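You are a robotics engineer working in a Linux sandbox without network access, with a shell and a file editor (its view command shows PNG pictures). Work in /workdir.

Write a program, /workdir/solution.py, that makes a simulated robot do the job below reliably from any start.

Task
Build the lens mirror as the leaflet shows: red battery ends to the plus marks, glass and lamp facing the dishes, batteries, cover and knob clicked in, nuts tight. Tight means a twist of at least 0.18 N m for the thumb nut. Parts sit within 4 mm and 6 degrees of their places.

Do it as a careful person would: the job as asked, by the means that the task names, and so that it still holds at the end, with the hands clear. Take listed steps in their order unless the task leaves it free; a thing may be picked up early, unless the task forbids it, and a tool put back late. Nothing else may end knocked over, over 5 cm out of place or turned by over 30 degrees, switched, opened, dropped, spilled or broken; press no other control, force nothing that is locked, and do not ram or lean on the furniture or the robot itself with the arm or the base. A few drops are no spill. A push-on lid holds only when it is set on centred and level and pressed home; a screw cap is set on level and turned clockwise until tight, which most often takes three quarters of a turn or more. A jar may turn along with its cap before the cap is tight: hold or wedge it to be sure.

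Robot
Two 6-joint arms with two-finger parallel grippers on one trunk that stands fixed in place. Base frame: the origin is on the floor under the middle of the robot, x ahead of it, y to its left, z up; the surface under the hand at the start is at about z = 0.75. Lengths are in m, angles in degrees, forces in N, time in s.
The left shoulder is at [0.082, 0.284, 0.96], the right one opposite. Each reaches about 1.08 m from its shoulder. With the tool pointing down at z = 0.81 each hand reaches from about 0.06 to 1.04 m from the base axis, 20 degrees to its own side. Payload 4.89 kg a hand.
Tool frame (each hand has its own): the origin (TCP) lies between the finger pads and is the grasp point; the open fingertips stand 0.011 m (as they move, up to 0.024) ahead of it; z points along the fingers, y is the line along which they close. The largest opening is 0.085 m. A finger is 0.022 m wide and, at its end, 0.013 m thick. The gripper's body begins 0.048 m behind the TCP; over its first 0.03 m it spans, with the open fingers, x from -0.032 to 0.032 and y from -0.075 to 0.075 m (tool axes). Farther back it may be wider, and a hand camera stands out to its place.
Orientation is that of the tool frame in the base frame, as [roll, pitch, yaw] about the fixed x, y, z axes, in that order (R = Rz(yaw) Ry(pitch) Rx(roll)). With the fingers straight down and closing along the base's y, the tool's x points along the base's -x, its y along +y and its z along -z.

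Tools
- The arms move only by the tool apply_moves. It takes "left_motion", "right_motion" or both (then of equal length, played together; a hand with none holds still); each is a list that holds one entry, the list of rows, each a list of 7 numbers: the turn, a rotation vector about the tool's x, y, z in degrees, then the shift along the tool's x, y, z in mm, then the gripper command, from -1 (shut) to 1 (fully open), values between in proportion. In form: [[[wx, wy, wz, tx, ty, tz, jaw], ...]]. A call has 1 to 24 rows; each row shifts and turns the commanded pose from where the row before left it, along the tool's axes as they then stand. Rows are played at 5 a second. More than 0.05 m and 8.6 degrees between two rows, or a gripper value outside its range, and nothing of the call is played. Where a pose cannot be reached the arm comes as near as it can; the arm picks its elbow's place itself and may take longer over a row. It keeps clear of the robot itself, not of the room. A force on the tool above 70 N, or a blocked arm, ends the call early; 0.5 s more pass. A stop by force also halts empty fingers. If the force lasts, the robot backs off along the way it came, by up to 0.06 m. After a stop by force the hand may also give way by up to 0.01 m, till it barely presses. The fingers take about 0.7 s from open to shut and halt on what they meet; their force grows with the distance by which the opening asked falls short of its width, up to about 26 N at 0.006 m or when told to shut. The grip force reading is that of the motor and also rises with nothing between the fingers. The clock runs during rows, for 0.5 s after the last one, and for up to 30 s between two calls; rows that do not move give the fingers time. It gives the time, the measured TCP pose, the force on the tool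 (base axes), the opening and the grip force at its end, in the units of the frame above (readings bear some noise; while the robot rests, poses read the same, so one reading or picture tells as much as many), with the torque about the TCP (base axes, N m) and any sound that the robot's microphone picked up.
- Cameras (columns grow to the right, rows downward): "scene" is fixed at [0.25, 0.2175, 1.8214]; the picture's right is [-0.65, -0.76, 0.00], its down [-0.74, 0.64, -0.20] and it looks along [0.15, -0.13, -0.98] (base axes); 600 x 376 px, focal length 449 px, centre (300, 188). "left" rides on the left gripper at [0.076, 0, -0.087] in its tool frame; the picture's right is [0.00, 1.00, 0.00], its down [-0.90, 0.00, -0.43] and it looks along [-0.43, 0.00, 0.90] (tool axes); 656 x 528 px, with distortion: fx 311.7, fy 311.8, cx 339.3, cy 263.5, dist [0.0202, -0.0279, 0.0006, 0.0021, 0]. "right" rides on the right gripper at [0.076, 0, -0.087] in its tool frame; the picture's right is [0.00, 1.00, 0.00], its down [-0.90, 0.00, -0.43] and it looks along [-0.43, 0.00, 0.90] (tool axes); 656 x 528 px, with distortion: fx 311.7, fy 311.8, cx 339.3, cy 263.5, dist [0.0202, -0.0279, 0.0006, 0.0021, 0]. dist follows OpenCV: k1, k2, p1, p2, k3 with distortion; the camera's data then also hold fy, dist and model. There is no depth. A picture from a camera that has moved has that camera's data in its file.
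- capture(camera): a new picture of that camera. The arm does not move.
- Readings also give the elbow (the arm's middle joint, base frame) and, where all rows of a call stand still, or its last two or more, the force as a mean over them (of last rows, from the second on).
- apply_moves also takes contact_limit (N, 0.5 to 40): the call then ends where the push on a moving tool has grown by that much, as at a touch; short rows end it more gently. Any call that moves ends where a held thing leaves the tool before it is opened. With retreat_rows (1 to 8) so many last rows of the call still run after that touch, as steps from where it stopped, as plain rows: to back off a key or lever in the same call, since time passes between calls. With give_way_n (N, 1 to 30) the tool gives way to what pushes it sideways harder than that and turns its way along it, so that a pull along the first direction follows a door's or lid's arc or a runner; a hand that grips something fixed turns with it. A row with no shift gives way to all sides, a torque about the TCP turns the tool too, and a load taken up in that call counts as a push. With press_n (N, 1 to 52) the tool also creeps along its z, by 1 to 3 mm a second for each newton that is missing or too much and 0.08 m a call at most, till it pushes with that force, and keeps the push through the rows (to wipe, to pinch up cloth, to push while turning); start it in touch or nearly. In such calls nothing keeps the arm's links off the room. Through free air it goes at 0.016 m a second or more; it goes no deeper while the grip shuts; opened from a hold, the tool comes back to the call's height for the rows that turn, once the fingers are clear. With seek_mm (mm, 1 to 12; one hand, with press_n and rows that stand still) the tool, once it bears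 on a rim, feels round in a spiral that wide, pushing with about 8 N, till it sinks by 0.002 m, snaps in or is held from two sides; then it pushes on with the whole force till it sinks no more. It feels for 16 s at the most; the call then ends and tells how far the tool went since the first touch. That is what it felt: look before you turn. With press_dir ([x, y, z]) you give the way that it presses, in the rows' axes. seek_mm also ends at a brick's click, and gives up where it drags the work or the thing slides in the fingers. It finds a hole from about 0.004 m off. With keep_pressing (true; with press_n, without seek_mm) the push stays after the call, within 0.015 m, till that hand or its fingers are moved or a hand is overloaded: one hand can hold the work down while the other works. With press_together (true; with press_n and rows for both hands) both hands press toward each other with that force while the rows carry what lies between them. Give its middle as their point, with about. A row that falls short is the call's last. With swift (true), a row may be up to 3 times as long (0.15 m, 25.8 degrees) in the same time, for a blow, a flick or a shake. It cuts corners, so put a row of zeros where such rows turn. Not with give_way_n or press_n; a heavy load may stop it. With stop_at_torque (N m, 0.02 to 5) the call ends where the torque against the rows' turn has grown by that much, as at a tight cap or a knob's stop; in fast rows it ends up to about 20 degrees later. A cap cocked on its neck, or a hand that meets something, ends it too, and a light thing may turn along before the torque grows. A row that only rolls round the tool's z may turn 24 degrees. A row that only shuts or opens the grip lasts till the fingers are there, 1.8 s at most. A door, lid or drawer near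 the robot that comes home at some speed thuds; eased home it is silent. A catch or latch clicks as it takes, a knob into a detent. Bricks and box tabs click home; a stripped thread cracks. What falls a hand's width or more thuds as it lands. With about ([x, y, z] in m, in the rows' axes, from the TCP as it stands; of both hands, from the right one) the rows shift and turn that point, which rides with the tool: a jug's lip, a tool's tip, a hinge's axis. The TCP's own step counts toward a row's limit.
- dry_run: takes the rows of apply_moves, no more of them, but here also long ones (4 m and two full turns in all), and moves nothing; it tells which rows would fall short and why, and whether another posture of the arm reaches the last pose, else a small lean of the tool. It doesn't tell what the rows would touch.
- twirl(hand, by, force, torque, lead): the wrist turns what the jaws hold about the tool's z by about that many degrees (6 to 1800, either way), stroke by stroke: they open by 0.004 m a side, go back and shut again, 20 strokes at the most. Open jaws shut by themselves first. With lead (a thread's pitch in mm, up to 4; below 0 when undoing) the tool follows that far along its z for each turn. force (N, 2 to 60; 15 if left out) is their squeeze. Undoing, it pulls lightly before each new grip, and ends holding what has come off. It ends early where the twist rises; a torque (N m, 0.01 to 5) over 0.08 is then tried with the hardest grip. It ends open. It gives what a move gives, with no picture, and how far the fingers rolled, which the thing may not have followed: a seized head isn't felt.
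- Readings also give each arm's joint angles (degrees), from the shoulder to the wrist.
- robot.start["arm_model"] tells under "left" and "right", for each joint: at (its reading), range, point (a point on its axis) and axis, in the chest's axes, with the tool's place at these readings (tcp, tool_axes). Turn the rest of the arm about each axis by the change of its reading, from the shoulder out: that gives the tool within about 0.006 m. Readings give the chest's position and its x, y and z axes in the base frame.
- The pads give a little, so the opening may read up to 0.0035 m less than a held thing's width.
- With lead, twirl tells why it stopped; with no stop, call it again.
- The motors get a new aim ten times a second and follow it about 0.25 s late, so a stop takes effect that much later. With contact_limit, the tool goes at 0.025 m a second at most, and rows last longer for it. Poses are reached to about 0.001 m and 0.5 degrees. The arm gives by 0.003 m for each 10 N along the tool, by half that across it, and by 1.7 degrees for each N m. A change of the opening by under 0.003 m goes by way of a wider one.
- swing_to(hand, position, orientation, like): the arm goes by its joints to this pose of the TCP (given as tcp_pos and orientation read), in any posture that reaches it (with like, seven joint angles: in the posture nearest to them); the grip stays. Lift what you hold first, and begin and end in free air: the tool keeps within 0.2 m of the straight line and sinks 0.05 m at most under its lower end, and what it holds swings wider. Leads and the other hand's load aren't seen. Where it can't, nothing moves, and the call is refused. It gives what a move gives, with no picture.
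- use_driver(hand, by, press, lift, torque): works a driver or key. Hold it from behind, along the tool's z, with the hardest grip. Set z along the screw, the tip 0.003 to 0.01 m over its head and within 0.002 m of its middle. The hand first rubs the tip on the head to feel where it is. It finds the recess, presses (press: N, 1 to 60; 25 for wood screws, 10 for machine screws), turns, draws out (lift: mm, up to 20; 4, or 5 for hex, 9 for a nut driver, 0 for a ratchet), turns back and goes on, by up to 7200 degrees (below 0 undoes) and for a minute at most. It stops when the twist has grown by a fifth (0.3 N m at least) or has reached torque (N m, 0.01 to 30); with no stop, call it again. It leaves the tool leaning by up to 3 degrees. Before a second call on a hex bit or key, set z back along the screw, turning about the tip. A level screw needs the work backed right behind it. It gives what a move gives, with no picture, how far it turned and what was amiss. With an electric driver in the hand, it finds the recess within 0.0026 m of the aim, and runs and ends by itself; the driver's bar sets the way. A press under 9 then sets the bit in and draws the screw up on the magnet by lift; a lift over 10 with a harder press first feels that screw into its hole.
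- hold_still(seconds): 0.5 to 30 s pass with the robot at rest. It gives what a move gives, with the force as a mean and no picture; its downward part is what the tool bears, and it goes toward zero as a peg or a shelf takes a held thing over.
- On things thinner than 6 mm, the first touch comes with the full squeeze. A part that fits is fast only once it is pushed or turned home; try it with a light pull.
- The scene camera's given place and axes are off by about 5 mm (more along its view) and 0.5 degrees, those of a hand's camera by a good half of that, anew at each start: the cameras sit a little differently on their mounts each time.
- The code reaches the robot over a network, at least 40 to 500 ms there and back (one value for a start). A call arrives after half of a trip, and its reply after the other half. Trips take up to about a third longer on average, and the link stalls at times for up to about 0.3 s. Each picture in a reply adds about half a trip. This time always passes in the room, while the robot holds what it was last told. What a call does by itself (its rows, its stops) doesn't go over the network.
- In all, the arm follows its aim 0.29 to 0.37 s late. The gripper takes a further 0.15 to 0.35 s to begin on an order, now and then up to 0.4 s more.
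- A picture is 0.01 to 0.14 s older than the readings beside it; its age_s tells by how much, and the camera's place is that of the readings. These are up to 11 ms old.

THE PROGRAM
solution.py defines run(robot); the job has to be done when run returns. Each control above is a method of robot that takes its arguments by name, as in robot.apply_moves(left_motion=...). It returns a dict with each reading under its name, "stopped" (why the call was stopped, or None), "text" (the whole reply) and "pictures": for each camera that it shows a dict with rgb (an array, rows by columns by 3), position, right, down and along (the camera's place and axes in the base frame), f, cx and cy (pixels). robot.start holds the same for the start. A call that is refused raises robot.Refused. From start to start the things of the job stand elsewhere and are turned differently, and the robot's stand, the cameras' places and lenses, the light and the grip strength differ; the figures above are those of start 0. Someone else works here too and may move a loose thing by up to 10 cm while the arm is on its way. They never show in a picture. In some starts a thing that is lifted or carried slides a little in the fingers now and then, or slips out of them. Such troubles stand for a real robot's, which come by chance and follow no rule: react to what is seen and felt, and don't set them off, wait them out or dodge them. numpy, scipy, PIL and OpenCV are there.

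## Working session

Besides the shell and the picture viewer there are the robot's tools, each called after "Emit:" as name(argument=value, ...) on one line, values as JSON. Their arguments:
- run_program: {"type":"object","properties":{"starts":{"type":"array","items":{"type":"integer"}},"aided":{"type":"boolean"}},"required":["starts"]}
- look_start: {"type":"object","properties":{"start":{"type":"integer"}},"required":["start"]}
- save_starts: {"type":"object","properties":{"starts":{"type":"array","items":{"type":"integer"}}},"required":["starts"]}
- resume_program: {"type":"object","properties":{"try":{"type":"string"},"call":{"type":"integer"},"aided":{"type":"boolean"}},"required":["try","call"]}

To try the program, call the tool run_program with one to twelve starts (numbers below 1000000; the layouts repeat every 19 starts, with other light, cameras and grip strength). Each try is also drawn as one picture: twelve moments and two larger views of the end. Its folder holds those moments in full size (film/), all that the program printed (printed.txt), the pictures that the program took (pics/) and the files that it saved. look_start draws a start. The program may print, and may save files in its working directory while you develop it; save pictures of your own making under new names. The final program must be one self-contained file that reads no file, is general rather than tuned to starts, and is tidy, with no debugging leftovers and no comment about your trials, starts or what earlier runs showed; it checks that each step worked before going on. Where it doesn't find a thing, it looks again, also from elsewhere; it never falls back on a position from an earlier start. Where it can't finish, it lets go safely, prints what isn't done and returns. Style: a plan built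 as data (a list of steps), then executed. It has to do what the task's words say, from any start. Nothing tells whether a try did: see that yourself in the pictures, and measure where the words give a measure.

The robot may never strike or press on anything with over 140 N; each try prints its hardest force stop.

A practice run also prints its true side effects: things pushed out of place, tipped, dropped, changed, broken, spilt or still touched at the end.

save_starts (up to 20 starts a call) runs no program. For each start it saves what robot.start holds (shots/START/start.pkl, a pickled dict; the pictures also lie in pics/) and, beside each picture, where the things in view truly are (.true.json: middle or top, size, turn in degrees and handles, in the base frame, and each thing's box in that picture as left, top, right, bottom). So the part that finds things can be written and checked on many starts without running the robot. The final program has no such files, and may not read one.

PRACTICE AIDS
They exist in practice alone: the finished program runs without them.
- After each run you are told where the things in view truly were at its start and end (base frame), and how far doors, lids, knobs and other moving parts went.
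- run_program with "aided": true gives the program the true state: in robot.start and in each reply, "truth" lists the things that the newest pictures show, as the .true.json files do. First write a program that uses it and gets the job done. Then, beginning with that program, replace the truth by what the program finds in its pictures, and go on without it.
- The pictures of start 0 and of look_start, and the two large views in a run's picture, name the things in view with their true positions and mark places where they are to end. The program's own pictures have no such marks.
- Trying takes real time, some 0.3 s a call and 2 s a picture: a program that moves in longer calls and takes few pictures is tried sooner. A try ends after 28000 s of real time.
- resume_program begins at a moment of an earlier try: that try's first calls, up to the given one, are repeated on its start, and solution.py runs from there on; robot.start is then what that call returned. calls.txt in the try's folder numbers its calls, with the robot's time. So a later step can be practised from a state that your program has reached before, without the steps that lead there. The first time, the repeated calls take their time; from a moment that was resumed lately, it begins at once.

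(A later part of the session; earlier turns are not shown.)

```bash
cd /workdir/dev; python audit.py 021; grep -n -A200 "STEP left nut" ../runs/021_start56/trace.txt | cut -c1-260 | grep -v " apply 3  " | head -150
```

```text
021_start55 wrung ['0.3', '0.34'] snaps [1, 1, 1, 1, 1] other snaps 0 heard ['snap'] [745 1725] END pics 93 cpu 189
021_start56 wrung ['0.24', '0.19', '0.195', '0.245'] snaps [1, 1, 1, 1, 1] other snaps 0 heard ['snap'] [911 2035] END pics 113 cpu 235
021_start57 wrung ['0.34', '0.31'] snaps [1, 1, 1, 1, 1] other snaps 0 heard ['snap'] [759 1672] END pics 98 cpu 201
021_start58 wrung ['0.32', '0.345'] snaps [1, 1, 1, 1, 1] other snaps 0 heard ['snap'] [857 1741] END pics 106 cpu 262
021_start59 wrung ['0.31', '0.3'] snaps [1, 1, 1, 1, 1] other snaps 0 heard ['snap'] [734 1635] END pics 97 cpu 201
021_start60 wrung ['0.3', '0.3'] snaps [1, 1, 1, 1, 1] other snaps 0 heard ['snap'] [807 1779] END pics 105 cpu 227
021_start61 wrung ['0.315', '0.335'] snaps [1, 1, 1, 1, 1] other snaps 0 heard ['snap'] [839 1807] END pics 111 cpu 249
021_start62 wrung ['0.325', '0.3'] snaps [1, 1, 1, 1, 1] other snaps 0 heard ['snap'] [770 1873] END pics 102 cpu 194
021_start63 wrung ['0.33', '0.305'] snaps [1, 1, 1, 1, 1] other snaps 0 heard ['snap'] [798 1904] END pics 104 cpu 230
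021_start64 wrung ['0.335', '0.315'] snaps [1, 1, 1, 1, 1] other snaps 0 heard ['snap'] [734 1759] END pics 94 cpu 205
021_start65 wrung ['0.335', '0.3'] snaps [1, 1, 1, 1, 1] other snaps 0 heard ['snap'] [772 1646] END pics 99 cpu 193
021_start66 wrung ['0.32', '0.31'] snaps [1, 1, 1, 1, 1] other snaps 0 heard ['snap'] [799 1680] END pics 106 cpu 237
851:[697 1444] STEP left nut
852-[697 1444]  placed ['right nut']
853-[698 1448]    . l apply 1  [-31.6, 43.9, 336.1] [179.9, 0.3, 120.0] f [0.6, -1.0, -0.2] tz 0.0 gap 0.0372 
854-[700 1453]    . l apply 18  [222.0, 59.1, 37.3] [-179.5, -2.5, 146.6] f [-0.1, 0.1, 0.2] tz 0.02 gap 0.0372 
855-[700 1453]  GRASP left True part [219.9,59.5,-26.8] [0.8,2.0,-3.5] hold [-0.0,0.0,20.1] [180.0,0.0,150.0] 0.0375 2.0
856-[701 1453]    pic v093 left drift 0.34
857-[701 1453]   FIT nut ['v093'] 2 [78] [71] 0.91 [219.9,59.6,-26.6] [0.7,1.8,-3.5] moved [-0.0,0.0,0.2] [-0.1,-0.2,0.0] 
859-[703 1457]    . l apply 11 {'contact_limit': 6} [220.0, 59.7, -6.1] [-179.7, -1.7, 146.6] f [-0.1, 0.7, -0.1] tz 0.03 gap 0.0372 
863-[707 1463]    . l apply 1  [220.4, 59.5, -6.8] [-179.7, -1.7, 146.6] f [0.1, -0.2, -0.4] tz -0.05 gap 0.0258 
864-[708 1465]    . l apply 7 {'contact_limit': 12} [220.1, 59.7, 23.7] [-179.7, -1.7, 146.6] f [-0.8, 1.2, -0.2] tz 0.02 gap 0.0258 
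865-[708 1465]  LIFTED nut
866-[710 1470]    . l apply 16  [-2.8, 157.0, 40.7] [179.9, 0.0, 134.6] f [-0.1, 0.1, 0.1] tz -0.01 top 13 gap 0.0258 
867-[712 1475]    . l apply 19  [-2.3, 73.0, 211.4] [179.9, 0.0, 134.6] f [-0.2, -0.6, -0.1] tz 0.01 top 185 gap 0.0258 
868-[713 1475]    pic v094 left drift 0.33
869-[713 1475]   FIT nut ['v094'] 1.5 [137] [127] 0.93 [-1.9,73.1,191.4] [0.2,0.0,-15.4] moved [-0.0,0.2,-0.0] [0.1,0.0,0.0] 
870-[713 1475]   HELD 0.93 [137] [-1.9,73.1,191.4] [0.2,0.0,-15.4] 0.2 
871-[713 1475]   HOLD slid 0.2 [-0.1,-0.0,19.8] [-180.0,0.0,150.0] frame [474.0,-120.9,784.6] [0.0,0.0,-0.0]
872-[714 1478]    . l apply 5 {'contact_limit': 8} [-4.0, 76.4, 196.7] [179.9, 0.0, 134.6] f [-0.7, -0.1, -0.3] tz -0.01 gap 0.0258 
877-[719 1483]    pic v095 left drift 0.26
878-[719 1483]   FIT nut ['v095'] 1.5 [135] [112] 0.83 [-3.9,75.6,176.9] [-0.1,0.1,-15.4] moved [0.0,-0.0,-0.0] [0.1,0.0,0.0] 
879-[719 1483]   HELD 0.83 [135] [-3.9,75.6,176.9] [-0.1,0.1,-15.4] 0.2 
880-[719 1483]   HOLD slid 0.0 [-0.1,0.0,19.8] [-179.9,0.1,150.0] frame [474.1,-120.8,784.6] [0.0,0.0,-0.0]
889-[728 1497]    . l apply 16 {'contact_limit': 2.5} [2.1, 75.5, 194.4] [-179.8, 0.0, 135.0] f [0.3, 0.4, 0.9] tz 0.03 gap 0.0258 ['stopped in row 7 (left hand): TOUCH']
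890-[729 1499]    . l apply 6 {'press_n': 5} [2.5, 75.2, 194.2] [-179.8, 0.0, 135.0] f [0.0, 0.8, 4.7] tz -0.04 gap 0.0258 
891-[729 1499]   height 5.15
892-[730 1500]    . l apply 2 {'contact_limit': 12} [2.4, 75.3, 195.5] [-179.8, 0.0, 135.0] f [0.0, 0.8, 0.8] tz 0.0 gap 0.0258 
897-[735 1509]    . l apply 16 {'contact_limit': 2.5} [-3.7, 76.2, 189.3] [-179.8, -0.1, 135.0] f [0.8, -0.8, 0.3] tz 0.01 gap 0.0258 ['stopped in row 13 (left hand): TOUCH']
898-[736 1511]    . l apply 6 {'press_n': 5} [-3.4, 75.9, 189.2] [-179.8, 0.0, 135.0] f [-0.3, 0.2, 6.9] tz -0.02 gap 0.0258 
899-[736 1511]   height 0.15
900-[736 1511]   height 0.15
901-[737 1513]    . l apply 1  [-3.5, 75.9, 189.3] [-179.8, -0.1, 135.0] f [-0.3, -0.1, 0.3] tz -0.02 gap 0.0311 
902-[738 1515]    . l apply 7 {'contact_limit': 12} [-3.5, 76.0, 213.0] [-179.8, -0.1, 135.0] f [0.0, -0.6, 0.0] tz 0.02 gap 0.0311 
903-[739 1516]    . l apply 1  [-3.5, 75.8, 213.0] [179.8, -0.3, 135.0] f [-0.2, 0.3, -0.1] tz 0.0 gap 0.0381 
904-[741 1518]    . l apply 5  [-3.2, 75.8, 218.8] [-179.8, -0.1, 135.0] f [-0.2, -2.0, 0.8] tz -0.01 gap 0.0381 
905-[742 1518]    pic v096 left drift 0.27
906-[742 1518]   FIT nut ['v096'] 4 [84] [58] 0.69 [-3.8,76.0,169.2] [0.1,0.1,0.0] moved [-0.4,0.1,-0.0] [0.1,0.1,0.0] 
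907-[743 1520]    . l apply 1  [-4.5, 76.1, 218.7] [-180.0, 0.4, 135.0] f [0.3, -0.6, 0.3] tz 0.0 gap 0.0381 
908-[744 1523]    . l apply 11 {'contact_limit': 6} [-3.8, 76.1, 187.4] [179.8, -0.3, 135.0] f [0.5, 1.1, -0.2] tz -0.01 gap 0.0381 
910-[746 1578]    . l twirl 0 {'hand': 'left', 'by': 720, 'lead': 1.0, 'torque': 0.3} [-3.5, 76.2, 188.1] [-178.9, 0.5, 134.9] f [-0.1, -0.4, -0.2] tz -0.03 gap 0.0391 ['fingers rolled: 720.0', 'strokes: 6']
911-[747 1578]    pic v097 left drift 0.38
912-[747 1578]   FIT nut ['v097'] 4 [174] [134] 0.77 [-3.6,75.7,167.2] [0.5,0.3,0.0] moved [0.2,-0.3,0.0] [0.5,0.3,0.0] 
913-[748 1579]    . l apply 1  [-4.0, 75.4, 188.0] [180.0, -0.1, 134.9] f [1.1, -0.3, -0.8] tz 0.02 gap 0.0391 
918-[753 1638]    . l twirl 0 {'hand': 'left', 'by': 720, 'lead': 1.0, 'torque': 0.3} [-2.8, 75.3, 186.8] [180.0, 0.2, 134.7] f [-0.2, -0.3, -0.1] tz -0.03 gap 0.0391 ['fingers rolled: 720.0', 'strokes: 6']
919-[754 1638]    pic v098 left drift 0.2
920-[754 1638]   FIT nut ['v098'] 4 [174] [130] 0.75 [-3.8,76.1,165.2] [0.4,0.3,0.0] moved [-0.2,0.4,0.0] [0.4,0.3,0.0] 
921-[755 1639]    . l apply 1  [-4.0, 75.8, 186.8] [-179.8, -0.2, 134.7] f [-0.2, -0.2, 0.8] tz 0.01 gap 0.0388 
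926-[760 1698]    . l twirl 0 {'hand': 'left', 'by': 720, 'lead': 1.0, 'torque': 0.3} [-3.7, 76.0, 183.4] [179.4, -0.5, 134.6] f [0.4, 0.1, 1.0] tz 0.02 gap 0.0388 ['fingers rolled: 720.0', 'strokes: 6']
927-[761 1698]    pic v099 left drift 0.15
928-[761 1698]   FIT nut ['v099'] 4 [176] [118] 0.67 [-3.9,76.5,163.3] [-0.0,-0.1,0.0] moved [-0.1,0.4,0.1] [-0.0,-0.1,0.0] 
929-[762 1699]    . l apply 1  [-3.6, 76.2, 183.3] [-179.8, 0.0, 134.6] f [0.2, -1.0, 0.9] tz -0.02 gap 0.0388 
934-[767 1722]    . l twirl 0 {'hand': 'left', 'by': 720, 'lead': 1.0, 'torque': 0.3} [-3.5, 76.3, 183.5] [-179.7, 0.1, 125.3] f [-0.5, 0.1, -0.1] tz -0.03 gap 0.0388 ['fingers rolled: 69.0', 'strokes: 2', 'stopped: the twist at the wrist rose to the torque as
935-[768 1724]    . l apply 1  [-3.5, 76.3, 183.5] [-179.7, 0.1, 125.3] f [0.6, 0.2, 0.2] tz -0.01 gap 0.0375 
936-[769 1724]    pic v100 left drift 0.31
937-[769 1724]   FIT nut ['v100'] 4 [176] [123] 0.7 [-3.6,76.2,163.2] [0.2,0.0,0.0] moved [0.3,-0.4,0.0] [0.2,0.0,0.0] 
938-[770 1725]    . l apply 1  [-3.5, 76.3, 183.5] [-179.7, 0.1, 125.3] f [0.8, -0.5, 1.3] tz 0.03 gap 0.0375 
940-[772 1728]    . l apply 1  [-3.6, 76.1, 183.6] [179.9, -0.2, 125.3] f [0.6, -0.5, 0.8] tz 0.02 gap 0.0255 
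961-[792 1756]  WRUNG 0.19
962-[793 1757]    . l apply 1  [-3.7, 76.2, 183.4] [180.0, -0.1, 65.6] f [0.1, -1.2, 0.0] tz 0.0 gap 0.0377 
963-[794 1759]    . l apply 7 {'contact_limit': 12} [-3.7, 76.4, 212.5] [180.0, -0.1, 65.5] f [0.7, -0.2, -0.7] tz -0.01 gap 0.0377 
964-[796 1761]    . l apply 5  [19.9, 43.9, 338.6] [179.9, -0.1, 59.7] f [0.0, -1.2, -0.1] tz 0.01 gap 0.0377 
965-[797 1763]    . l apply 1  [19.9, 43.9, 338.5] [179.8, -0.1, 59.7] f [0.5, -0.4, -0.2] tz 0.0 gap 0.0852 
966-[798 1763]    pic v101 left drift 0.34
967-[800 1768]    . l apply 18  [-50.8, 26.4, 337.1] [179.9, 0.1, 149.7] f [-0.3, 0.5, 0.0] tz 0.01 gap 0.0852 
968-[801 1768]    pic v102 left drift 0.14
969-[801 1768]   FIT nut ['v101', 'v102'] 2 [50, 48] [35, 41] 0.78 [-3.7,76.2,163.2] [-0.1,0.1,0.0] moved [-0.1,0.0,-0.0] [-0.1,0.1,0.0] 
970-[801 1768]   FIT lamp bar ['v101', 'v102'] 2 [154, 172] [115, 149] 0.81 [-4.9,-1.0,148.2] [0.4,-0.3,0.5] moved [-1.2,-0.6,-0.3] [0.4,-0.8,0.8] 
971-[801 1768] TROUBLE <run_path>.Trouble: the nut does not get tight
972:[801 1768] STEP left nut
973-[802 1771]    . l apply 1  [-50.8, 26.4, 337.1] [179.9, 0.1, 149.9] f [0.0, 0.3, 0.5] tz 0.0 gap 0.0376 
974-[804 1774]    . l apply 10  [-4.1, 75.6, 210.7] [179.9, -0.1, 149.9] f [-0.4, -0.2, -0.1] tz 0.01 gap 0.0376 
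975-[805 1774]    pic v103 left drift 0.19
976-[805 1774]   FIT nut ['v103'] 4 [86] [65] 0.76 [-3.8,76.4,163.2] [0.0,0.1,0.0] moved [-0.1,0.2,0.0] [0.0,0.1,0.0] 
977-[806 1775]    . l apply 1  [-3.7, 76.6, 210.6] [179.9, -0.1, 149.9] f [-0.6, -0.4, 0.0] tz 0.01 gap 0.0376 
978-[807 1778]    . l apply 11 {'contact_limit': 6} [-3.5, 77.0, 183.7] [179.9, -0.1, 149.9] f [0.2, 0.9, 0.6] tz -0.03 gap 0.0376 
983-[812 1822]    . l twirl 0 {'hand': 'left', 'by': 720, 'lead': 1.0, 'torque': 0.3} [-3.5, 76.5, 183.5] [-179.8, 0.4, 178.2] f [-0.6, -0.5, 0.2] tz 0.03 gap 0.0387 ['fingers rolled: 210.0', 'strokes: 5', 'stopped: the twist at the wrist rose to the torque as
984-[813 1824]    . l apply 1  [-3.5, 76.5, 183.5] [-179.8, 0.4, 178.2] f [-0.1, 0.1, -0.4] tz -0.02 gap 0.0374 
985-[814 1824]    pic v104 left drift 0.14
986-[814 1824]   FIT nut ['v104'] 4 [176] [118] 0.67 [-4.1,76.4,163.3] [-0.2,-0.2,0.0] moved [-0.3,0.0,0.1] [-0.2,-0.2,0.0] 
987-[815 1826]    . l apply 1  [-4.3, 76.7, 183.5] [-179.9, -0.1, 178.2] f [0.5, -0.9, 0.5] tz 0.0 gap 0.0374 
992-[820 1833]    . l apply 1  [-3.7, 76.0, 182.3] [179.7, 0.3, 178.2] f [0.6, 1.6, 0.5] tz 0.0 gap 0.0254 
1013-[840 1862]  WRUNG 0.195
1014-[841 1864]    . l apply 1  [-4.0, 76.3, 182.4] [179.7, 0.3, 118.0] f [0.4, -0.1, 0.5] tz 0.02 gap 0.0376 
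1015-[842 1866]    . l apply 7 {'contact_limit': 12} [-4.4, 76.3, 212.8] [179.7, 0.3, 118.0] f [0.5, -0.2, 0.2] tz -0.02 gap 0.0376 
1016-[844 1868]    . l apply 5  [-32.6, 44.0, 336.3] [-179.9, -0.2, 120.0] f [1.1, -1.1, 0.1] tz 0.01 gap 0.0376 
1017-[845 1870]    . l apply 1  [-32.5, 44.1, 336.2] [-179.8, -0.2, 120.0] f [0.2, 0.3, -0.1] tz 0.02 gap 0.085 
1018-[846 1870]    pic v105 left drift 0.21
1019-[848 1875]    . l apply 18  [38.2, 25.3, 339.3] [-179.8, -0.2, 30.3] f [-0.2, -0.8, -0.4] tz -0.04 gap 0.085 
1020-[849 1875]    pic v106 left drift 0.26
1021-[849 1875]   FIT nut ['v105', 'v106'] 2 [50, 48] [41, 30] 0.72 [-3.6,76.2,162.9] [0.1,-0.1,0.0] moved [0.5,-0.2,-0.3] [0.1,-0.1,0.0] 
1022-[849 1875]   FIT lamp bar ['v105', 'v106'] 2 [165, 158] [105, 137] 0.75 [-5.4,-1.3,148.5] [0.2,-0.4,0.2] moved [-0.5,-0.2,0.3] [-0.2,-0.1,-0.3] 
1023-[849 1875] TROUBLE <run_path>.Trouble: the nut does not get tight
1024:[849 1875] STEP left nut
1025-[850 1878]    . l apply 1  [38.2, 25.3, 339.3] [-179.8, -0.2, 30.0] f [0.2, 0.4, 0.5] tz 0.02 gap 0.0377 
1026-[852 1881]    . l apply 10  [-2.9, 77.8, 211.2] [179.8, 0.2, 30.0] f [-0.5, 0.0, -0.4] tz 0.03 gap 0.0377 
1027-[853 1881]    pic v107 left drift 0.52
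1028-[853 1881]   FIT nut ['v107'] 4 [84] [53] 0.63 [-4.1,75.8,162.9] [0.0,-0.1,-0.0] moved [-0.6,-0.4,0.0] [0.0,-0.1,-0.0] 
1029-[854 1882]    . l apply 1  [-4.1, 74.9, 211.0] [-179.8, -0.2, 29.9] f [1.0, -0.8, 0.4] tz 0.02 gap 0.0377 
1030-[855 1885]    . l apply 11 {'contact_limit': 6} [-4.3, 75.0, 183.9] [179.9, 0.2, 30.0] f [0.2, -0.3, 0.1] tz 0.03 gap 0.0377 
1035-[860 1949]    . l twirl 0 {'hand': 'left', 'by': 720, 'lead': 1.0, 'torque': 0.3} [-3.1, 76.6, 183.4] [179.7, 0.3, 32.5] f [0.0, -0.8, -0.1] tz 0.03 gap 0.0389 ['fingers rolled: 720.0', 'strokes: 5']
1036-[861 1949]    pic v108 left drift 0.16
1037-[861 1949]   FIT nut ['v108'] 4 [176] [114] 0.65 [-2.9,76.2,163.3] [-0.4,0.6,-0.0] moved [1.2,0.4,0.1] [-0.4,0.6,-0.0] 
1038-[862 1951]    . l apply 1  [-3.1, 76.6, 183.4] [179.7, 0.3, 32.5] f [-0.3, 0.3, 1.0] tz 0.0 gap 0.0389 
1040-[864 1968]    . l twirl 0 {'hand': 'left', 'by': 720, 'lead': 1.0, 'torque': 0.3} [-1.8, 76.0, 183.3] [-180.0, -0.2, -8.3] f [0.1, -0.1, 0.5] tz -0.01 gap 0.0395 ['fingers rolled: 27.0', 'strokes: 2', 'stopped: the twist at the wrist rose to the torque as
1041-[865 1969]    . l apply 1  [-1.8, 76.0, 183.3] [-180.0, -0.2, -8.3] f [-0.6, 0.2, 0.3] tz 0.02 gap 0.0376 
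1042-[866 1969]    pic v109 left drift 0.36
1043-[866 1969]   FIT nut ['v109'] 4 [175] [108] 0.62 [-3.3,75.8,163.3] [-0.1,0.1,-0.0] moved [-0.4,-0.3,0.1] [-0.1,0.1,-0.0] 
1044-[867 1972]    . l apply 10  [-3.3, 75.6, 183.2] [179.9, -0.2, 51.5] f [0.0, 0.4, 0.3] tz 0.02 gap 0.0376 
1049-[872 1980]    . l apply 1  [-3.3, 75.4, 184.3] [-179.6, 0.0, 51.9] f [-0.1, 0.8, 0.5] tz 0.01 gap 0.0257 
1070-[892 2007]  WRUNG 0.245
1071-[893 2009]    . l apply 1  [-2.8, 76.1, 184.0] [-180.0, 0.4, -8.4] f [0.2, 0.0, 0.9] tz 0.02 gap 0.0377 
1072-[894 2011]    . l apply 7 {'contact_limit': 12} [-3.2, 75.6, 214.4] [-180.0, 0.4, -8.4] f [-0.8, 0.0, -0.1] tz -0.01 gap 0.0377 
1073-[896 2013]    . l apply 6  [45.3, 0.3, 338.4] [-179.9, -0.2, 0.0] f [0.5, -1.0, -0.8] tz 0.01 gap 0.0377 
1074-[897 2015]    . l apply 1  [45.3, 0.4, 338.4] [180.0, -0.2, 0.0] f [0.1, -0.3, -0.1] tz -0.03 gap 0.0851 
1075-[898 2015]    pic v110 left drift 0.3
1076-[900 2020]    . l apply 18  [-6.7, 50.2, 336.8] [179.9, 0.0, 90.1] f [0.4, -0.4, 0.4] tz 0.02 gap 0.0851 
1077-[901 2020]    pic v111 left drift 0.24
1078-[901 2020]   FIT nut ['v110', 'v111'] 2 [45, 51] [34, 36] 0.73 [-2.8,75.9,163.0] [-0.0,-0.1,0.0] moved [0.5,0.1,-0.3] [-0.0,-0.1,0.0] 
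1079-[901 2020]   FIT lamp bar ['v110', 'v111'] 2 [160, 156] [142, 141] 0.9 [-5.0,-1.2,148.3] [-0.2,0.5,-0.2] moved [0.4,0.1,-0.2] [-0.4,1.0,-0.4] 
1080-[901 2020] STEP review
1081-[903 2023]    . l apply 7  [2.3, 81.3, 325.1] [179.9, 0.0, 90.1] f [-0.2, 0.7, 0.6] tz -0.03 gap 0.0851 
1082-[904 2023]    pic v112 left drift 0.43
1083-[906 2028]    . l apply 18  [-78.0, -0.2, 324.0] [180.0, -0.1, 179.8] f [-0.8, -0.1, -0.4] tz -0.02 gap 0.0851 
1084-[907 2028]    pic v113 left drift 0.23
1085-[907 2028]   FIT cover ['v112', 'v113'] 2 [73, 0] [67, 0] 0.92 [34.8,-0.1,-2.4] [-0.1,0.0,179.2] moved [-0.2,-0.0,-0.1] [-0.1,0.0,-0.6] 
1086-[907 2028]   FIT knob ['v112', 'v113'] 2 [15, 22] [13, 18] 0.84 [-41.5,0.6,8.0] [0.1,-0.2,15.2] moved [0.4,0.1,-0.4] [-0.1,-0.1,0.0] 
1087-[907 2028]   FIT blue dish ['v112', 'v113'] 2 [42, 52] [29, 29] 0.62 [-41.9,48.3,1.9] [0.8,0.1,-15.0] moved [0.7,0.5,0.1] [-0.0,0.2,-0.0] 
1088-[907 2028]   FIT green dish ['v112', 'v113'] 2 [27, 53] [21, 31] 0.65 [-41.9,-47.6,2.0] [-0.1,-0.3,29.8] moved [-0.4,0.5,-0.1] [0.0,0.0,0.0] 
1089-[907 2028]   FIT mirror ['v112', 'v113'] 2 [0, 119] [0, 97] 0.82 [-5.0,0.3,75.4] [-0.3,0.8,-0.4] moved [-2.1,-1.0,-1.4] [-0.0,1.0,-0.8] 
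1090-[907 2028]   FIT lamp bar ['v112', 'v113'] 2 [158, 177] [141, 132] 0.81 [-4.7,-0.8,148.5] [0.0,-0.5,-0.1] moved [0.3,0.4,0.1] [0.2,-1.1,0.1] 
1091-[907 2028]   FIT nut ['v112', 'v113'] 2 [40, 45] [36, 36] 0.85 [-5.1,-76.4,162.7] [0.9,0.1,0.1] moved [-1.1,-0.3,-0.0] [0.4,0.1,0.1] 
1092-[907 2028]   FIT nut ['v112', 'v113'] 2 [50, 45] [31, 39] 0.74 [-2.8,76.2,163.1] [-0.1,0.0,-0.0] moved [0.0,0.3,0.1] [-0.1,0.1,-0.0] 
1093-[909 2034]    . l apply 18  [-55.0, 680.7, 316.3] [-179.9, -0.1, 179.8] f [0.0, 0.0, 0.2] tz 0.03 gap 0.0851 
1094-[911 2035]    . r apply 1  [-53.8, -439.2, 317.0] [-179.9, -0.2, -179.9] f [-0.1, 0.4, 0.3] tz 0.0 gap 0.0853 
1095-[911 2035] END pics 113 cpu 235
```

View /workdir/tmp/audit.png

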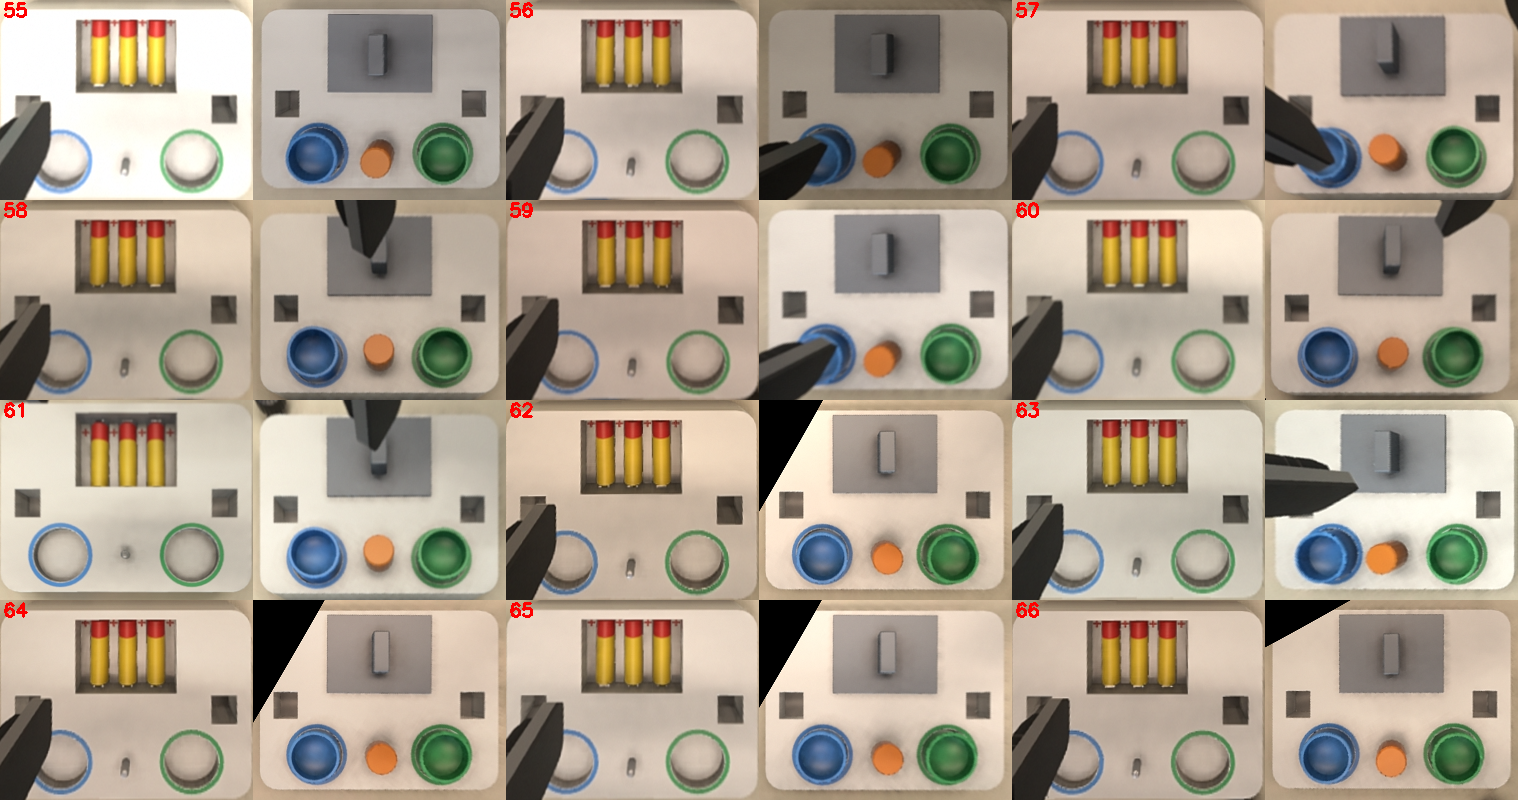

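```bash
cd /workdir/dev; sed -n '934,961p;983,1013p;1040,1070p' ../runs/021_start56/trace.txt | cut -c1-330 | sed 's/\. l apply//'; echo; grep -B24 WRUNG ../runs/021_start56/trace.txt | head -26 | cut -c1-250; grep -h "twirl" ../runs/021_start56/trace.txt | grep stopped | cut -c150-
```

```text
[767 1722]    . l twirl 0 {'hand': 'left', 'by': 720, 'lead': 1.0, 'torque': 0.3} [-3.5, 76.3, 183.5] [-179.7, 0.1, 125.3] f [-0.5, 0.1, -0.1] tz -0.03 gap 0.0388 ['fingers rolled: 69.0', 'strokes: 2', 'stopped: the twist at the wrist rose to the torque asked for']
[768 1724]     1  [-3.5, 76.3, 183.5] [-179.7, 0.1, 125.3] f [0.6, 0.2, 0.2] tz -0.01 gap 0.0375 
[769 1724]    pic v100 left drift 0.31
[769 1724]   FIT nut ['v100'] 4 [176] [123] 0.7 [-3.6,76.2,163.2] [0.2,0.0,0.0] moved [0.3,-0.4,0.0] [0.2,0.0,0.0] 
[770 1725]     1  [-3.5, 76.3, 183.5] [-179.7, 0.1, 125.3] f [0.8, -0.5, 1.3] tz 0.03 gap 0.0375 
[771 1726]     3  [-3.6, 76.2, 183.5] [179.9, -0.2, 125.3] f [-0.4, 0.9, 0.2] tz -0.03 gap 0.0375 
[772 1728]     1  [-3.6, 76.1, 183.6] [179.9, -0.2, 125.3] f [0.6, -0.5, 0.8] tz 0.02 gap 0.0255 
[773 1729]     3  [-3.6, 76.1, 183.6] [179.9, -0.2, 122.7] f [0.7, 0.1, -0.2] tz 0.19 gap 0.0255 
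[774 1731]     3  [-3.6, 76.1, 183.6] [179.9, -0.1, 119.8] f [-0.4, 0.0, -0.5] tz 0.19 gap 0.0255 
[775 1732]     3  [-3.7, 76.1, 183.5] [179.9, -0.1, 116.4] f [-0.3, -1.1, -0.6] tz 0.18 gap 0.0258 
[776 1734]     3  [-3.7, 76.1, 183.5] [179.9, -0.1, 113.6] f [1.1, -1.0, 0.3] tz 0.14 gap 0.0258 
[777 1735]     3  [-3.7, 76.1, 183.5] [179.9, -0.1, 110.7] f [0.3, 0.2, 0.4] tz 0.15 gap 0.0258 
[778 1736]     3  [-3.7, 76.1, 183.5] [179.9, -0.1, 107.7] f [-0.1, 0.1, -0.1] tz 0.12 gap 0.0258 
[779 1738]     3  [-3.7, 76.1, 183.5] [-180.0, -0.1, 104.6] f [-0.2, 0.4, 0.3] tz 0.12 gap 0.0258 
[780 1739]     3  [-3.7, 76.0, 183.5] [-180.0, -0.1, 101.7] f [-0.2, 0.2, -0.5] tz 0.07 gap 0.0258 
[781 1740]     3  [-3.7, 76.0, 183.5] [180.0, -0.1, 98.8] f [-0.2, -0.4, 0.1] tz 0.08 gap 0.0252 
[782 1742]     3  [-3.7, 76.1, 183.5] [-180.0, -0.1, 95.7] f [-0.5, 0.1, -0.7] tz 0.18 gap 0.0252 
[783 1743]     3  [-3.7, 76.1, 183.5] [180.0, -0.1, 92.9] f [-0.2, -0.2, 0.1] tz 0.18 gap 0.0255 
[784 1745]     3  [-3.7, 76.1, 183.5] [-180.0, -0.1, 89.6] f [0.7, -0.5, 0.4] tz 0.2 gap 0.0255 
[785 1746]     3  [-3.7, 76.1, 183.5] [180.0, -0.1, 86.8] f [0.5, 0.9, 1.0] tz 0.18 gap 0.0255 
[786 1747]     3  [-3.7, 76.1, 183.4] [180.0, -0.1, 83.4] f [0.9, -0.2, -0.5] tz 0.17 gap 0.0261 
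[787 1749]     3  [-3.7, 76.2, 183.4] [180.0, -0.1, 80.5] f [0.4, 0.8, 1.1] tz 0.2 gap 0.0261 
[788 1750]     3  [-3.7, 76.2, 183.4] [-180.0, -0.1, 77.7] f [0.2, -0.1, 0.6] tz 0.12 gap 0.0261 
[789 1752]     3  [-3.6, 76.2, 183.4] [-180.0, -0.1, 74.6] f [0.7, 0.3, -0.2] tz 0.15 gap 0.0261 
[790 1753]     3  [-3.6, 76.2, 183.4] [180.0, -0.1, 71.6] f [-0.5, 0.0, -0.4] tz 0.06 gap 0.0256 
[791 1754]     3  [-3.7, 76.1, 183.4] [-180.0, -0.1, 68.5] f [-0.2, 0.6, -0.8] tz 0.04 gap 0.0256 
[792 1756]     3  [-3.6, 76.2, 183.4] [180.0, -0.1, 65.6] f [0.6, 0.5, -0.3] tz 0.13 gap 0.0251 
[792 1756]  WRUNG 0.19
[812 1822]    . l twirl 0 {'hand': 'left', 'by': 720, 'lead': 1.0, 'torque': 0.3} [-3.5, 76.5, 183.5] [-179.8, 0.4, 178.2] f [-0.6, -0.5, 0.2] tz 0.03 gap 0.0387 ['fingers rolled: 210.0', 'strokes: 5', 'stopped: the twist at the wrist rose to the torque asked for']
[813 1824]     1  [-3.5, 76.5, 183.5] [-179.8, 0.4, 178.2] f [-0.1, 0.1, -0.4] tz -0.02 gap 0.0374 
[814 1824]    pic v104 left drift 0.14
[814 1824]   FIT nut ['v104'] 4 [176] [118] 0.67 [-4.1,76.4,163.3] [-0.2,-0.2,0.0] moved [-0.3,0.0,0.1] [-0.2,-0.2,0.0] 
[815 1826]     1  [-4.3, 76.7, 183.5] [-179.9, -0.1, 178.2] f [0.5, -0.9, 0.5] tz 0.0 gap 0.0374 
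[816 1827]     3  [-4.3, 76.7, 183.5] [180.0, -0.1, 178.2] f [0.6, -0.1, -0.4] tz 0.01 gap 0.0374 
[817 1828]     3  [-3.3, 76.7, 183.5] [180.0, -0.1, 178.2] f [-0.8, -0.2, -0.1] tz 0.0 gap 0.0374 
[818 1830]     3  [-3.3, 76.7, 183.5] [180.0, -0.1, 178.2] f [-0.3, 0.1, 0.1] tz 0.02 gap 0.0374 
[819 1831]     3  [-3.8, 75.5, 183.2] [179.8, 0.3, 178.2] f [0.0, -0.6, 0.1] tz 0.01 gap 0.0374 
[820 1833]     1  [-3.7, 76.0, 182.3] [179.7, 0.3, 178.2] f [0.6, 1.6, 0.5] tz 0.0 gap 0.0254 
[821 1835]     3  [-3.6, 76.0, 182.4] [179.7, 0.3, 175.4] f [0.4, -0.2, -0.4] tz 0.12 gap 0.0254 
[822 1836]     3  [-3.5, 75.9, 182.6] [179.7, 0.3, 172.5] f [0.0, 0.5, -0.6] tz 0.16 gap 0.0258 
[823 1838]     3  [-4.7, 75.9, 182.5] [179.8, 0.3, 169.4] f [0.1, -1.1, -0.1] tz 0.17 gap 0.0258 
[824 1839]     3  [-4.6, 75.8, 182.7] [179.8, 0.3, 166.5] f [0.7, -0.4, -0.6] tz 0.15 gap 0.0258 
[825 1841]     3  [-4.5, 75.9, 182.6] [179.8, 0.3, 163.3] f [0.5, 0.8, -0.1] tz 0.1 gap 0.0258 
[826 1842]     3  [-4.6, 76.0, 182.7] [179.8, 0.3, 160.3] f [0.9, -0.2, 0.4] tz 0.1 gap 0.0257 
[827 1843]     3  [-3.4, 75.7, 183.2] [179.7, 0.2, 157.4] f [-0.4, 0.9, 1.2] tz 0.08 gap 0.0257 
[828 1845]     3  [-4.0, 75.7, 183.1] [179.8, 0.3, 154.2] f [-0.5, -0.5, -1.1] tz 0.09 gap 0.0252 
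[829 1846]     3  [-3.9, 75.6, 183.3] [179.8, 0.2, 151.5] f [0.8, -0.7, -0.6] tz 0.19 gap 0.0252 
[830 1848]     3  [-4.9, 76.1, 183.0] [179.8, 0.3, 148.6] f [0.4, -0.1, -0.3] tz 0.2 gap 0.0252 
[831 1850]     3  [-5.1, 75.9, 183.2] [179.7, 0.3, 145.4] f [0.6, 0.3, -0.6] tz 0.17 gap 0.0259 
[832 1851]     3  [-5.1, 76.0, 182.9] [179.6, 0.2, 142.6] f [0.4, 3.6, 0.6] tz 0.19 gap 0.0259 
[833 1853]     3  [-4.0, 75.7, 182.9] [179.7, 0.2, 139.3] f [0.2, -0.4, -0.6] tz 0.17 gap 0.0259 
[834 1854]     3  [-3.9, 75.9, 182.8] [179.7, 0.2, 136.4] f [0.4, 0.0, 0.2] tz 0.16 gap 0.0259 
[835 1855]     3  [-3.9, 76.0, 182.7] [179.7, 0.2, 133.6] f [0.2, 0.6, -0.6] tz 0.15 gap 0.0259 
[836 1857]     3  [-4.7, 76.3, 182.7] [179.7, 0.2, 130.4] f [0.4, 1.1, 0.1] tz 0.12 gap 0.0259 
[837 1858]     3  [-4.0, 76.2, 182.4] [179.7, 0.3, 127.3] f [0.5, -0.4, 0.4] tz 0.1 gap 0.0257 
[838 1860]     3  [-4.0, 76.3, 182.4] [179.7, 0.3, 124.3] f [-0.4, 0.1, -0.5] tz 0.06 gap 0.0257 
[839 1861]     3  [-4.0, 76.3, 182.4] [179.7, 0.3, 121.2] f [-1.2, 0.0, -0.2] tz 0.13 gap 0.0251 
[840 1862]     3  [-4.0, 76.3, 182.4] [179.7, 0.3, 118.5] f [0.4, 0.0, -0.2] tz 0.17 gap 0.0251 
[840 1862]  WRUNG 0.195
[864 1968]    . l twirl 0 {'hand': 'left', 'by': 720, 'lead': 1.0, 'torque': 0.3} [-1.8, 76.0, 183.3] [-180.0, -0.2, -8.3] f [0.1, -0.1, 0.5] tz -0.01 gap 0.0395 ['fingers rolled: 27.0', 'strokes: 2', 'stopped: the twist at the wrist rose to the torque asked for']
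[865 1969]     1  [-1.8, 76.0, 183.3] [-180.0, -0.2, -8.3] f [-0.6, 0.2, 0.3] tz 0.02 gap 0.0376 
[866 1969]    pic v109 left drift 0.36
[866 1969]   FIT nut ['v109'] 4 [175] [108] 0.62 [-3.3,75.8,163.3] [-0.1,0.1,-0.0] moved [-0.4,-0.3,0.1] [-0.1,0.1,-0.0] 
[867 1972]     10  [-3.3, 75.6, 183.2] [179.9, -0.2, 51.5] f [0.0, 0.4, 0.3] tz 0.02 gap 0.0376 
[868 1974]     3  [-2.9, 76.6, 183.4] [-179.6, 0.0, 51.9] f [0.0, 0.0, -0.4] tz 0.01 gap 0.0376 
[869 1975]     3  [-4.3, 76.0, 183.3] [179.7, 0.3, 51.9] f [-0.5, -0.3, 0.5] tz -0.02 gap 0.0376 
[870 1977]     3  [-3.4, 75.5, 183.2] [179.9, -0.2, 51.4] f [0.2, -0.2, 0.0] tz -0.02 gap 0.0376 
[871 1978]     3  [-3.3, 75.4, 184.3] [-179.6, 0.0, 51.9] f [1.0, 0.0, 0.2] tz 0.02 gap 0.0376 
[872 1980]     1  [-3.3, 75.4, 184.3] [-179.6, 0.0, 51.9] f [-0.1, 0.8, 0.5] tz 0.01 gap 0.0257 
[873 1981]     3  [-3.3, 75.4, 184.3] [-179.6, 0.0, 49.3] f [0.1, 0.4, 0.8] tz 0.23 gap 0.0257 
[874 1982]     3  [-3.3, 75.5, 184.3] [-179.6, 0.0, 46.0] f [-0.1, 0.0, -0.3] tz 0.19 gap 0.0257 
[875 1984]     3  [-3.3, 75.5, 184.3] [-179.7, 0.0, 43.3] f [-0.1, 0.1, -0.3] tz 0.16 gap 0.0262 
[876 1985]     3  [-3.3, 75.5, 184.2] [-179.7, 0.0, 40.2] f [0.3, -0.5, 0.4] tz 0.17 gap 0.0262 
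[877 1986]     3  [-3.3, 75.6, 184.2] [-179.9, 0.3, 36.9] f [0.4, 1.1, 0.3] tz 0.15 gap 0.0262 
[878 1988]     3  [-3.3, 75.6, 184.2] [-179.9, 0.3, 33.9] f [-0.8, 0.2, 0.3] tz 0.07 gap 0.0262 
[879 1989]     3  [-3.3, 75.6, 184.2] [-179.9, 0.3, 30.8] f [0.5, -0.1, -0.9] tz 0.08 gap 0.0256 
[880 1991]     3  [-3.3, 75.7, 184.2] [-179.9, 0.3, 27.8] f [0.2, 0.1, -0.5] tz 0.04 gap 0.0256 
[881 1992]     3  [-3.3, 75.7, 184.2] [-179.9, 0.3, 25.1] f [-0.4, 0.4, 0.7] tz 0.12 gap 0.0253 
[882 1993]     3  [-3.3, 75.7, 184.2] [-179.9, 0.3, 22.1] f [0.6, -0.1, 0.5] tz 0.23 gap 0.0253 
[883 1995]     3  [-2.8, 75.7, 184.2] [-179.9, 0.2, 19.4] f [0.8, 0.4, -0.2] tz 0.26 gap 0.026 
[884 1996]     3  [-2.9, 75.8, 184.2] [-179.9, 0.2, 16.1] f [-0.5, 0.2, 0.2] tz 0.2 gap 0.026 
[885 1998]     3  [-2.9, 75.8, 184.2] [-179.9, 0.2, 13.2] f [-0.1, -0.8, -0.1] tz 0.22 gap 0.0261 
[886 1999]     3  [-2.6, 75.7, 184.3] [-179.7, 0.2, 10.3] f [0.3, 2.4, 0.9] tz 0.14 gap 0.0261 
[887 2000]     3  [-2.8, 75.9, 184.1] [-179.9, 0.3, 7.0] f [0.4, -0.7, 2.0] tz 0.13 gap 0.0261 
[888 2002]     3  [-2.8, 76.0, 184.1] [-179.9, 0.4, 4.2] f [0.1, -0.3, -0.7] tz 0.11 gap 0.0261 
[889 2003]     3  [-2.8, 76.1, 184.0] [-179.9, 0.4, 1.0] f [-0.3, -0.6, 0.3] tz 0.13 gap 0.0256 
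[890 2004]     3  [-2.8, 76.1, 184.0] [180.0, 0.4, -2.1] f [-0.1, 0.2, 0.5] tz 0.06 gap 0.0256 
[891 2006]     3  [-2.9, 76.1, 184.0] [-180.0, 0.4, -5.1] f [0.2, 0.0, 0.7] tz 0.06 gap 0.025 
[892 2007]     3  [-2.8, 76.1, 184.0] [-180.0, 0.4, -7.9] f [-0.9, -0.3, 0.0] tz 0.17 gap 0.025 
[892 2007]  WRUNG 0.245

[665 1399]    . l apply 3  [-3.2, -75.8, 182.9] [-179.9, -0.3, 97.1] f [-0.3, 0.4, -0.7] tz -0.01 gap 0.0381 
[666 1400]    . l apply 3  [-4.2, -75.8, 183.3] [179.9, 0.1, 97.1] f [-0.4, -0.2, 0.1] tz 0.05 gap 0.0381 
[667 1402]    . l apply 3  [-3.1, -75.8, 184.2] [179.9, 0.1, 97.1] f [0.0, -0.1, 0.9] tz -0.01 gap 0.0381 
[668 1403]    . l apply 1  [-3.2, -75.8, 184.3] [179.9, 0.2, 97.1] f [-0.2, -0.5, -0.3] tz 0.01 gap 0.0254 
[669 1404]    . l apply 3  [-2.9, -75.9, 184.3] [-179.9, 0.2, 94.4] f [-0.9, 0.8, -0.2] tz 0.26 gap 0.0254 
[670 1406]    . l apply 3  [-2.4, -76.4, 184.1] [-179.8, 0.2, 91.6] f [-1.9, -0.7, 0.1] tz 0.22 gap 0.0254 
[671 1407]    . l apply 3  [-2.5, -76.3, 184.1] [-179.8, 0.2, 88.7] f [0.6, 0.0, -0.7] tz 0.2 gap 0.0258 
[672 1408]    . l apply 3  [-2.6, -76.1, 184.1] [-179.8, 0.2, 85.3] f [-0.3, -0.4, -1.3] tz 0.14 gap 0.0258 
[673 1410]    . l apply 3  [-2.3, -75.4, 184.1] [-179.7, 0.3, 82.3] f [-1.0, -2.4, 0.2] tz 0.1 gap 0.0258 
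[674 1411]    . l apply 3  [-2.3, -75.3, 184.1] [-179.7, 0.2, 79.4] f [0.2, 0.3, 0.8] tz 0.13 gap 0.0255 
[675 1413]    . l apply 3  [-2.4, -75.4, 184.1] [-179.7, 0.2, 76.3] f [-0.4, -0.3, -0.6] tz 0.1 gap 0.0255 
[676 1414]    . l apply 3  [-2.4, -75.5, 184.1] [-179.8, 0.3, 73.2] f [0.9, -0.5, -0.4] tz 0.05 gap 0.0254 
[677 1416]    . l apply 3  [-2.5, -75.4, 184.1] [-179.8, 0.3, 70.7] f [-0.5, -0.7, 0.6] tz 0.14 gap 0.0254 
[678 1417]    . l apply 3  [-2.7, -75.4, 184.0] [-179.8, 0.3, 67.6] f [-0.4, 0.0, 0.4] tz 0.21 gap 0.0254 
[679 1418]    . l apply 3  [-2.8, -75.4, 184.0] [-179.8, 0.3, 64.9] f [-0.5, 0.6, 0.0] tz 0.23 gap 0.0256 
[680 1420]    . l apply 3  [-2.8, -75.4, 184.0] [-179.9, 0.3, 61.6] f [0.4, -0.2, 0.9] tz 0.23 gap 0.0256 
[681 1421]    . l apply 3  [-3.2, -75.2, 183.9] [-179.9, 0.3, 58.8] f [0.9, -0.9, 2.4] tz 0.21 gap 0.0256 
[682 1422]    . l apply 3  [-3.3, -75.1, 183.8] [-179.9, 0.3, 55.3] f [0.0, 0.0, 0.8] tz 0.17 gap 0.0259 
[683 1424]    . l apply 3  [-2.2, -75.7, 183.8] [-179.8, 0.3, 52.4] f [-1.6, 0.3, -0.3] tz 0.14 gap 0.0259 
[684 1425]    . l apply 3  [-2.4, -75.6, 183.7] [179.8, 0.2, 49.6] f [-0.2, 0.2, 2.5] tz 0.13 gap 0.0259 
[685 1427]    . l apply 3  [-2.4, -75.0, 183.7] [179.8, 0.3, 46.6] f [-0.1, -2.6, 1.2] tz 0.09 gap 0.0259 
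[686 1428]    . l apply 3  [-2.2, -74.9, 183.7] [179.9, 0.0, 43.3] f [-0.3, 0.0, 0.0] tz 0.1 gap 0.0255 
[687 1429]    . l apply 3  [-3.3, -74.6, 183.8] [179.8, -0.1, 40.2] f [0.8, 0.1, 0.2] tz 0.04 gap 0.025 
[688 1431]    . l apply 3  [-3.3, -74.6, 183.8] [179.8, -0.1, 37.4] f [0.0, -0.7, -1.5] tz 0.15 gap 0.025 
[688 1431]  WRUNG 0.24
--
gap 0.0385 ['fingers rolled: 26.0', 'strokes: 2', 'stopped: the twist at the wrist rose to the torque asked for']
03 gap 0.0388 ['fingers rolled: 69.0', 'strokes: 2', 'stopped: the twist at the wrist rose to the torque asked for']
3 gap 0.0387 ['fingers rolled: 210.0', 'strokes: 5', 'stopped: the twist at the wrist rose to the torque asked for']
1 gap 0.0395 ['fingers rolled: 27.0', 'strokes: 2', 'stopped: the twist at the wrist rose to the torque asked for']
```

```bash
cd /workdir/runs; ls 021_start56 | grep -v "^v[0-9]"; head -5 021_start56/calls.txt | cut -c1-300; grep -c "" 021_start56/calls.txt; for r in 017_* 018_* 020_* 021_*; do echo -n "$r: "; awk '/WRUNG/{printf "%s(n=%d z=%s) ", $4, n, z; n=0} /apply 1 /{n=0} /apply 3 /{n++; z=$9}' $r/trace.txt; echo; done
```

```text
calls.txt
film
film.png
pics
printed.txt
solution.py
trace.txt
1 1.8 s apply_moves
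2 3.4 s apply_moves
3 3.6 s dry_run
4 6.8 s apply_moves
5 7.0 s dry_run
911
017_start19: 0.35(n=4 z=183.2]) 0.3(n=5 z=183.6]) 
017_start20: 0.307(n=3 z=183.4]) 0.317(n=5 z=183.6]) 
017_start21: 0.32(n=3 z=183.3]) 0.327(n=6 z=185.2]) 
017_start22: 0.303(n=12 z=183.2]) 0.313(n=3 z=183.6]) 
017_start23: 0.32(n=3 z=183.6]) 0.307(n=6 z=183.1]) 
017_start24: 0.313(n=3 z=183.3]) 0.31(n=8 z=184.6]) 
017_start25: 0.237(n=20 z=183.7]) 0.257(n=20 z=183.0]) 
017_start26: 0.357(n=11 z=183.6]) 0.303(n=11 z=183.8]) 
017_start27: 0.277(n=20 z=183.7]) 0.243(n=20 z=183.5]) 
017_start28: 0.317(n=4 z=183.5]) 0.313(n=4 z=183.3]) 
017_start29: 0.303(n=4 z=183.5]) 0.287(n=20 z=184.3]) 
017_start30: 0.35(n=4 z=183.2]) 0.323(n=6 z=183.5]) 
018_start31: 0.3(n=2 z=184.1]) 0.345(n=8 z=183.1]) 
018_start32: 0.315(n=2 z=184.0]) 0.305(n=3 z=183.3]) 
018_start33: 0.025(n=20 z=189.0]) 0.035(n=20 z=188.8]) 0.02(n=20 z=189.2]) 0.03(n=20 z=189.2]) 0.015(n=20 z=189.7]) 0.045(n=20 z=189.5]) 
018_start34: 0.26(n=20 z=183.5]) 0.26(n=20 z=183.0]) 
018_start35: 0.32(n=3 z=183.5]) 0.25(n=20 z=183.1]) 
018_start36: 0.325(n=2 z=183.0]) 0.335(n=4 z=183.5]) 
018_start37: 0.325(n=4 z=183.4]) 0.3(n=6 z=182.5]) 
018_start38: 0.325(n=3 z=183.6]) 0.31(n=5 z=183.6]) 
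018_start39: 0.315(n=4 z=183.7]) 0.32(n=5 z=183.2]) 
018_start40: 0.315(n=3 z=183.1]) 0.305(n=4 z=184.1]) 
018_start41: 0.3(n=10 z=183.1]) 0.315(n=3 z=183.8]) 
018_start42: 0.315(n=3 z=183.7]) 0.315(n=5 z=182.9]) 
020_start43: 0.34(n=5 z=183.0]) 0.32(n=3 z=182.9]) 
020_start44: 0.33(n=2 z=183.3]) 0.3(n=10 z=183.4]) 
020_start45: 0.355(n=3 z=184.1]) 0.3(n=10 z=183.2]) 
020_start46: 0.34(n=2 z=183.6]) 0.3(n=5 z=183.5]) 
020_start47: 0.26(n=20 z=184.2]) 0.245(n=20 z=183.9]) 
020_start48: 0.335(n=4 z=183.3]) 0.3(n=10 z=184.0]) 
020_start49: 0.305(n=2 z=183.3]) 0.31(n=3 z=183.4]) 
020_start50: 0.305(n=2 z=183.5]) 0.3(n=5 z=183.5]) 
020_start51: 
020_start52: 0.325(n=2 z=183.1]) 0.305(n=11 z=183.4]) 
020_start53: 0.31(n=3 z=183.4]) 0.355(n=4 z=183.9]) 
020_start54: 0.31(n=16 z=184.0]) 0.31(n=4 z=182.9]) 
021_start55: 0.3(n=2 z=182.2]) 0.34(n=11 z=184.0]) 
021_start56: 0.24(n=20 z=183.8]) 0.19(n=20 z=183.4]) 0.195(n=20 z=182.4]) 0.245(n=20 z=184.0]) 
021_start57: 0.34(n=10 z=183.9]) 0.31(n=4 z=183.5]) 
021_start58: 0.32(n=2 z=183.5]) 0.345(n=10 z=182.9]) 
021_start59: 0.31(n=3 z=183.1]) 0.3(n=4 z=183.1]) 
021_start60: 0.3(n=3 z=183.5]) 0.3(n=5 z=183.0]) 
021_start61: 0.315(n=3 z=183.7]) 0.335(n=4 z=183.3]) 
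021_start62: 0.325(n=2 z=183.3]) 0.3(n=3 z=184.2]) 
021_start63: 0.33(n=3 z=184.0]) 0.305(n=20 z=183.3]) 
021_start64: 0.335(n=3 z=183.3]) 0.315(n=4 z=184.0]) 
021_start65: 0.335(n=3 z=183.1]) 0.3(n=5 z=183.1]) 
021_start66: 0.32(n=3 z=183.2]) 0.31(n=3 z=183.8]) 
```

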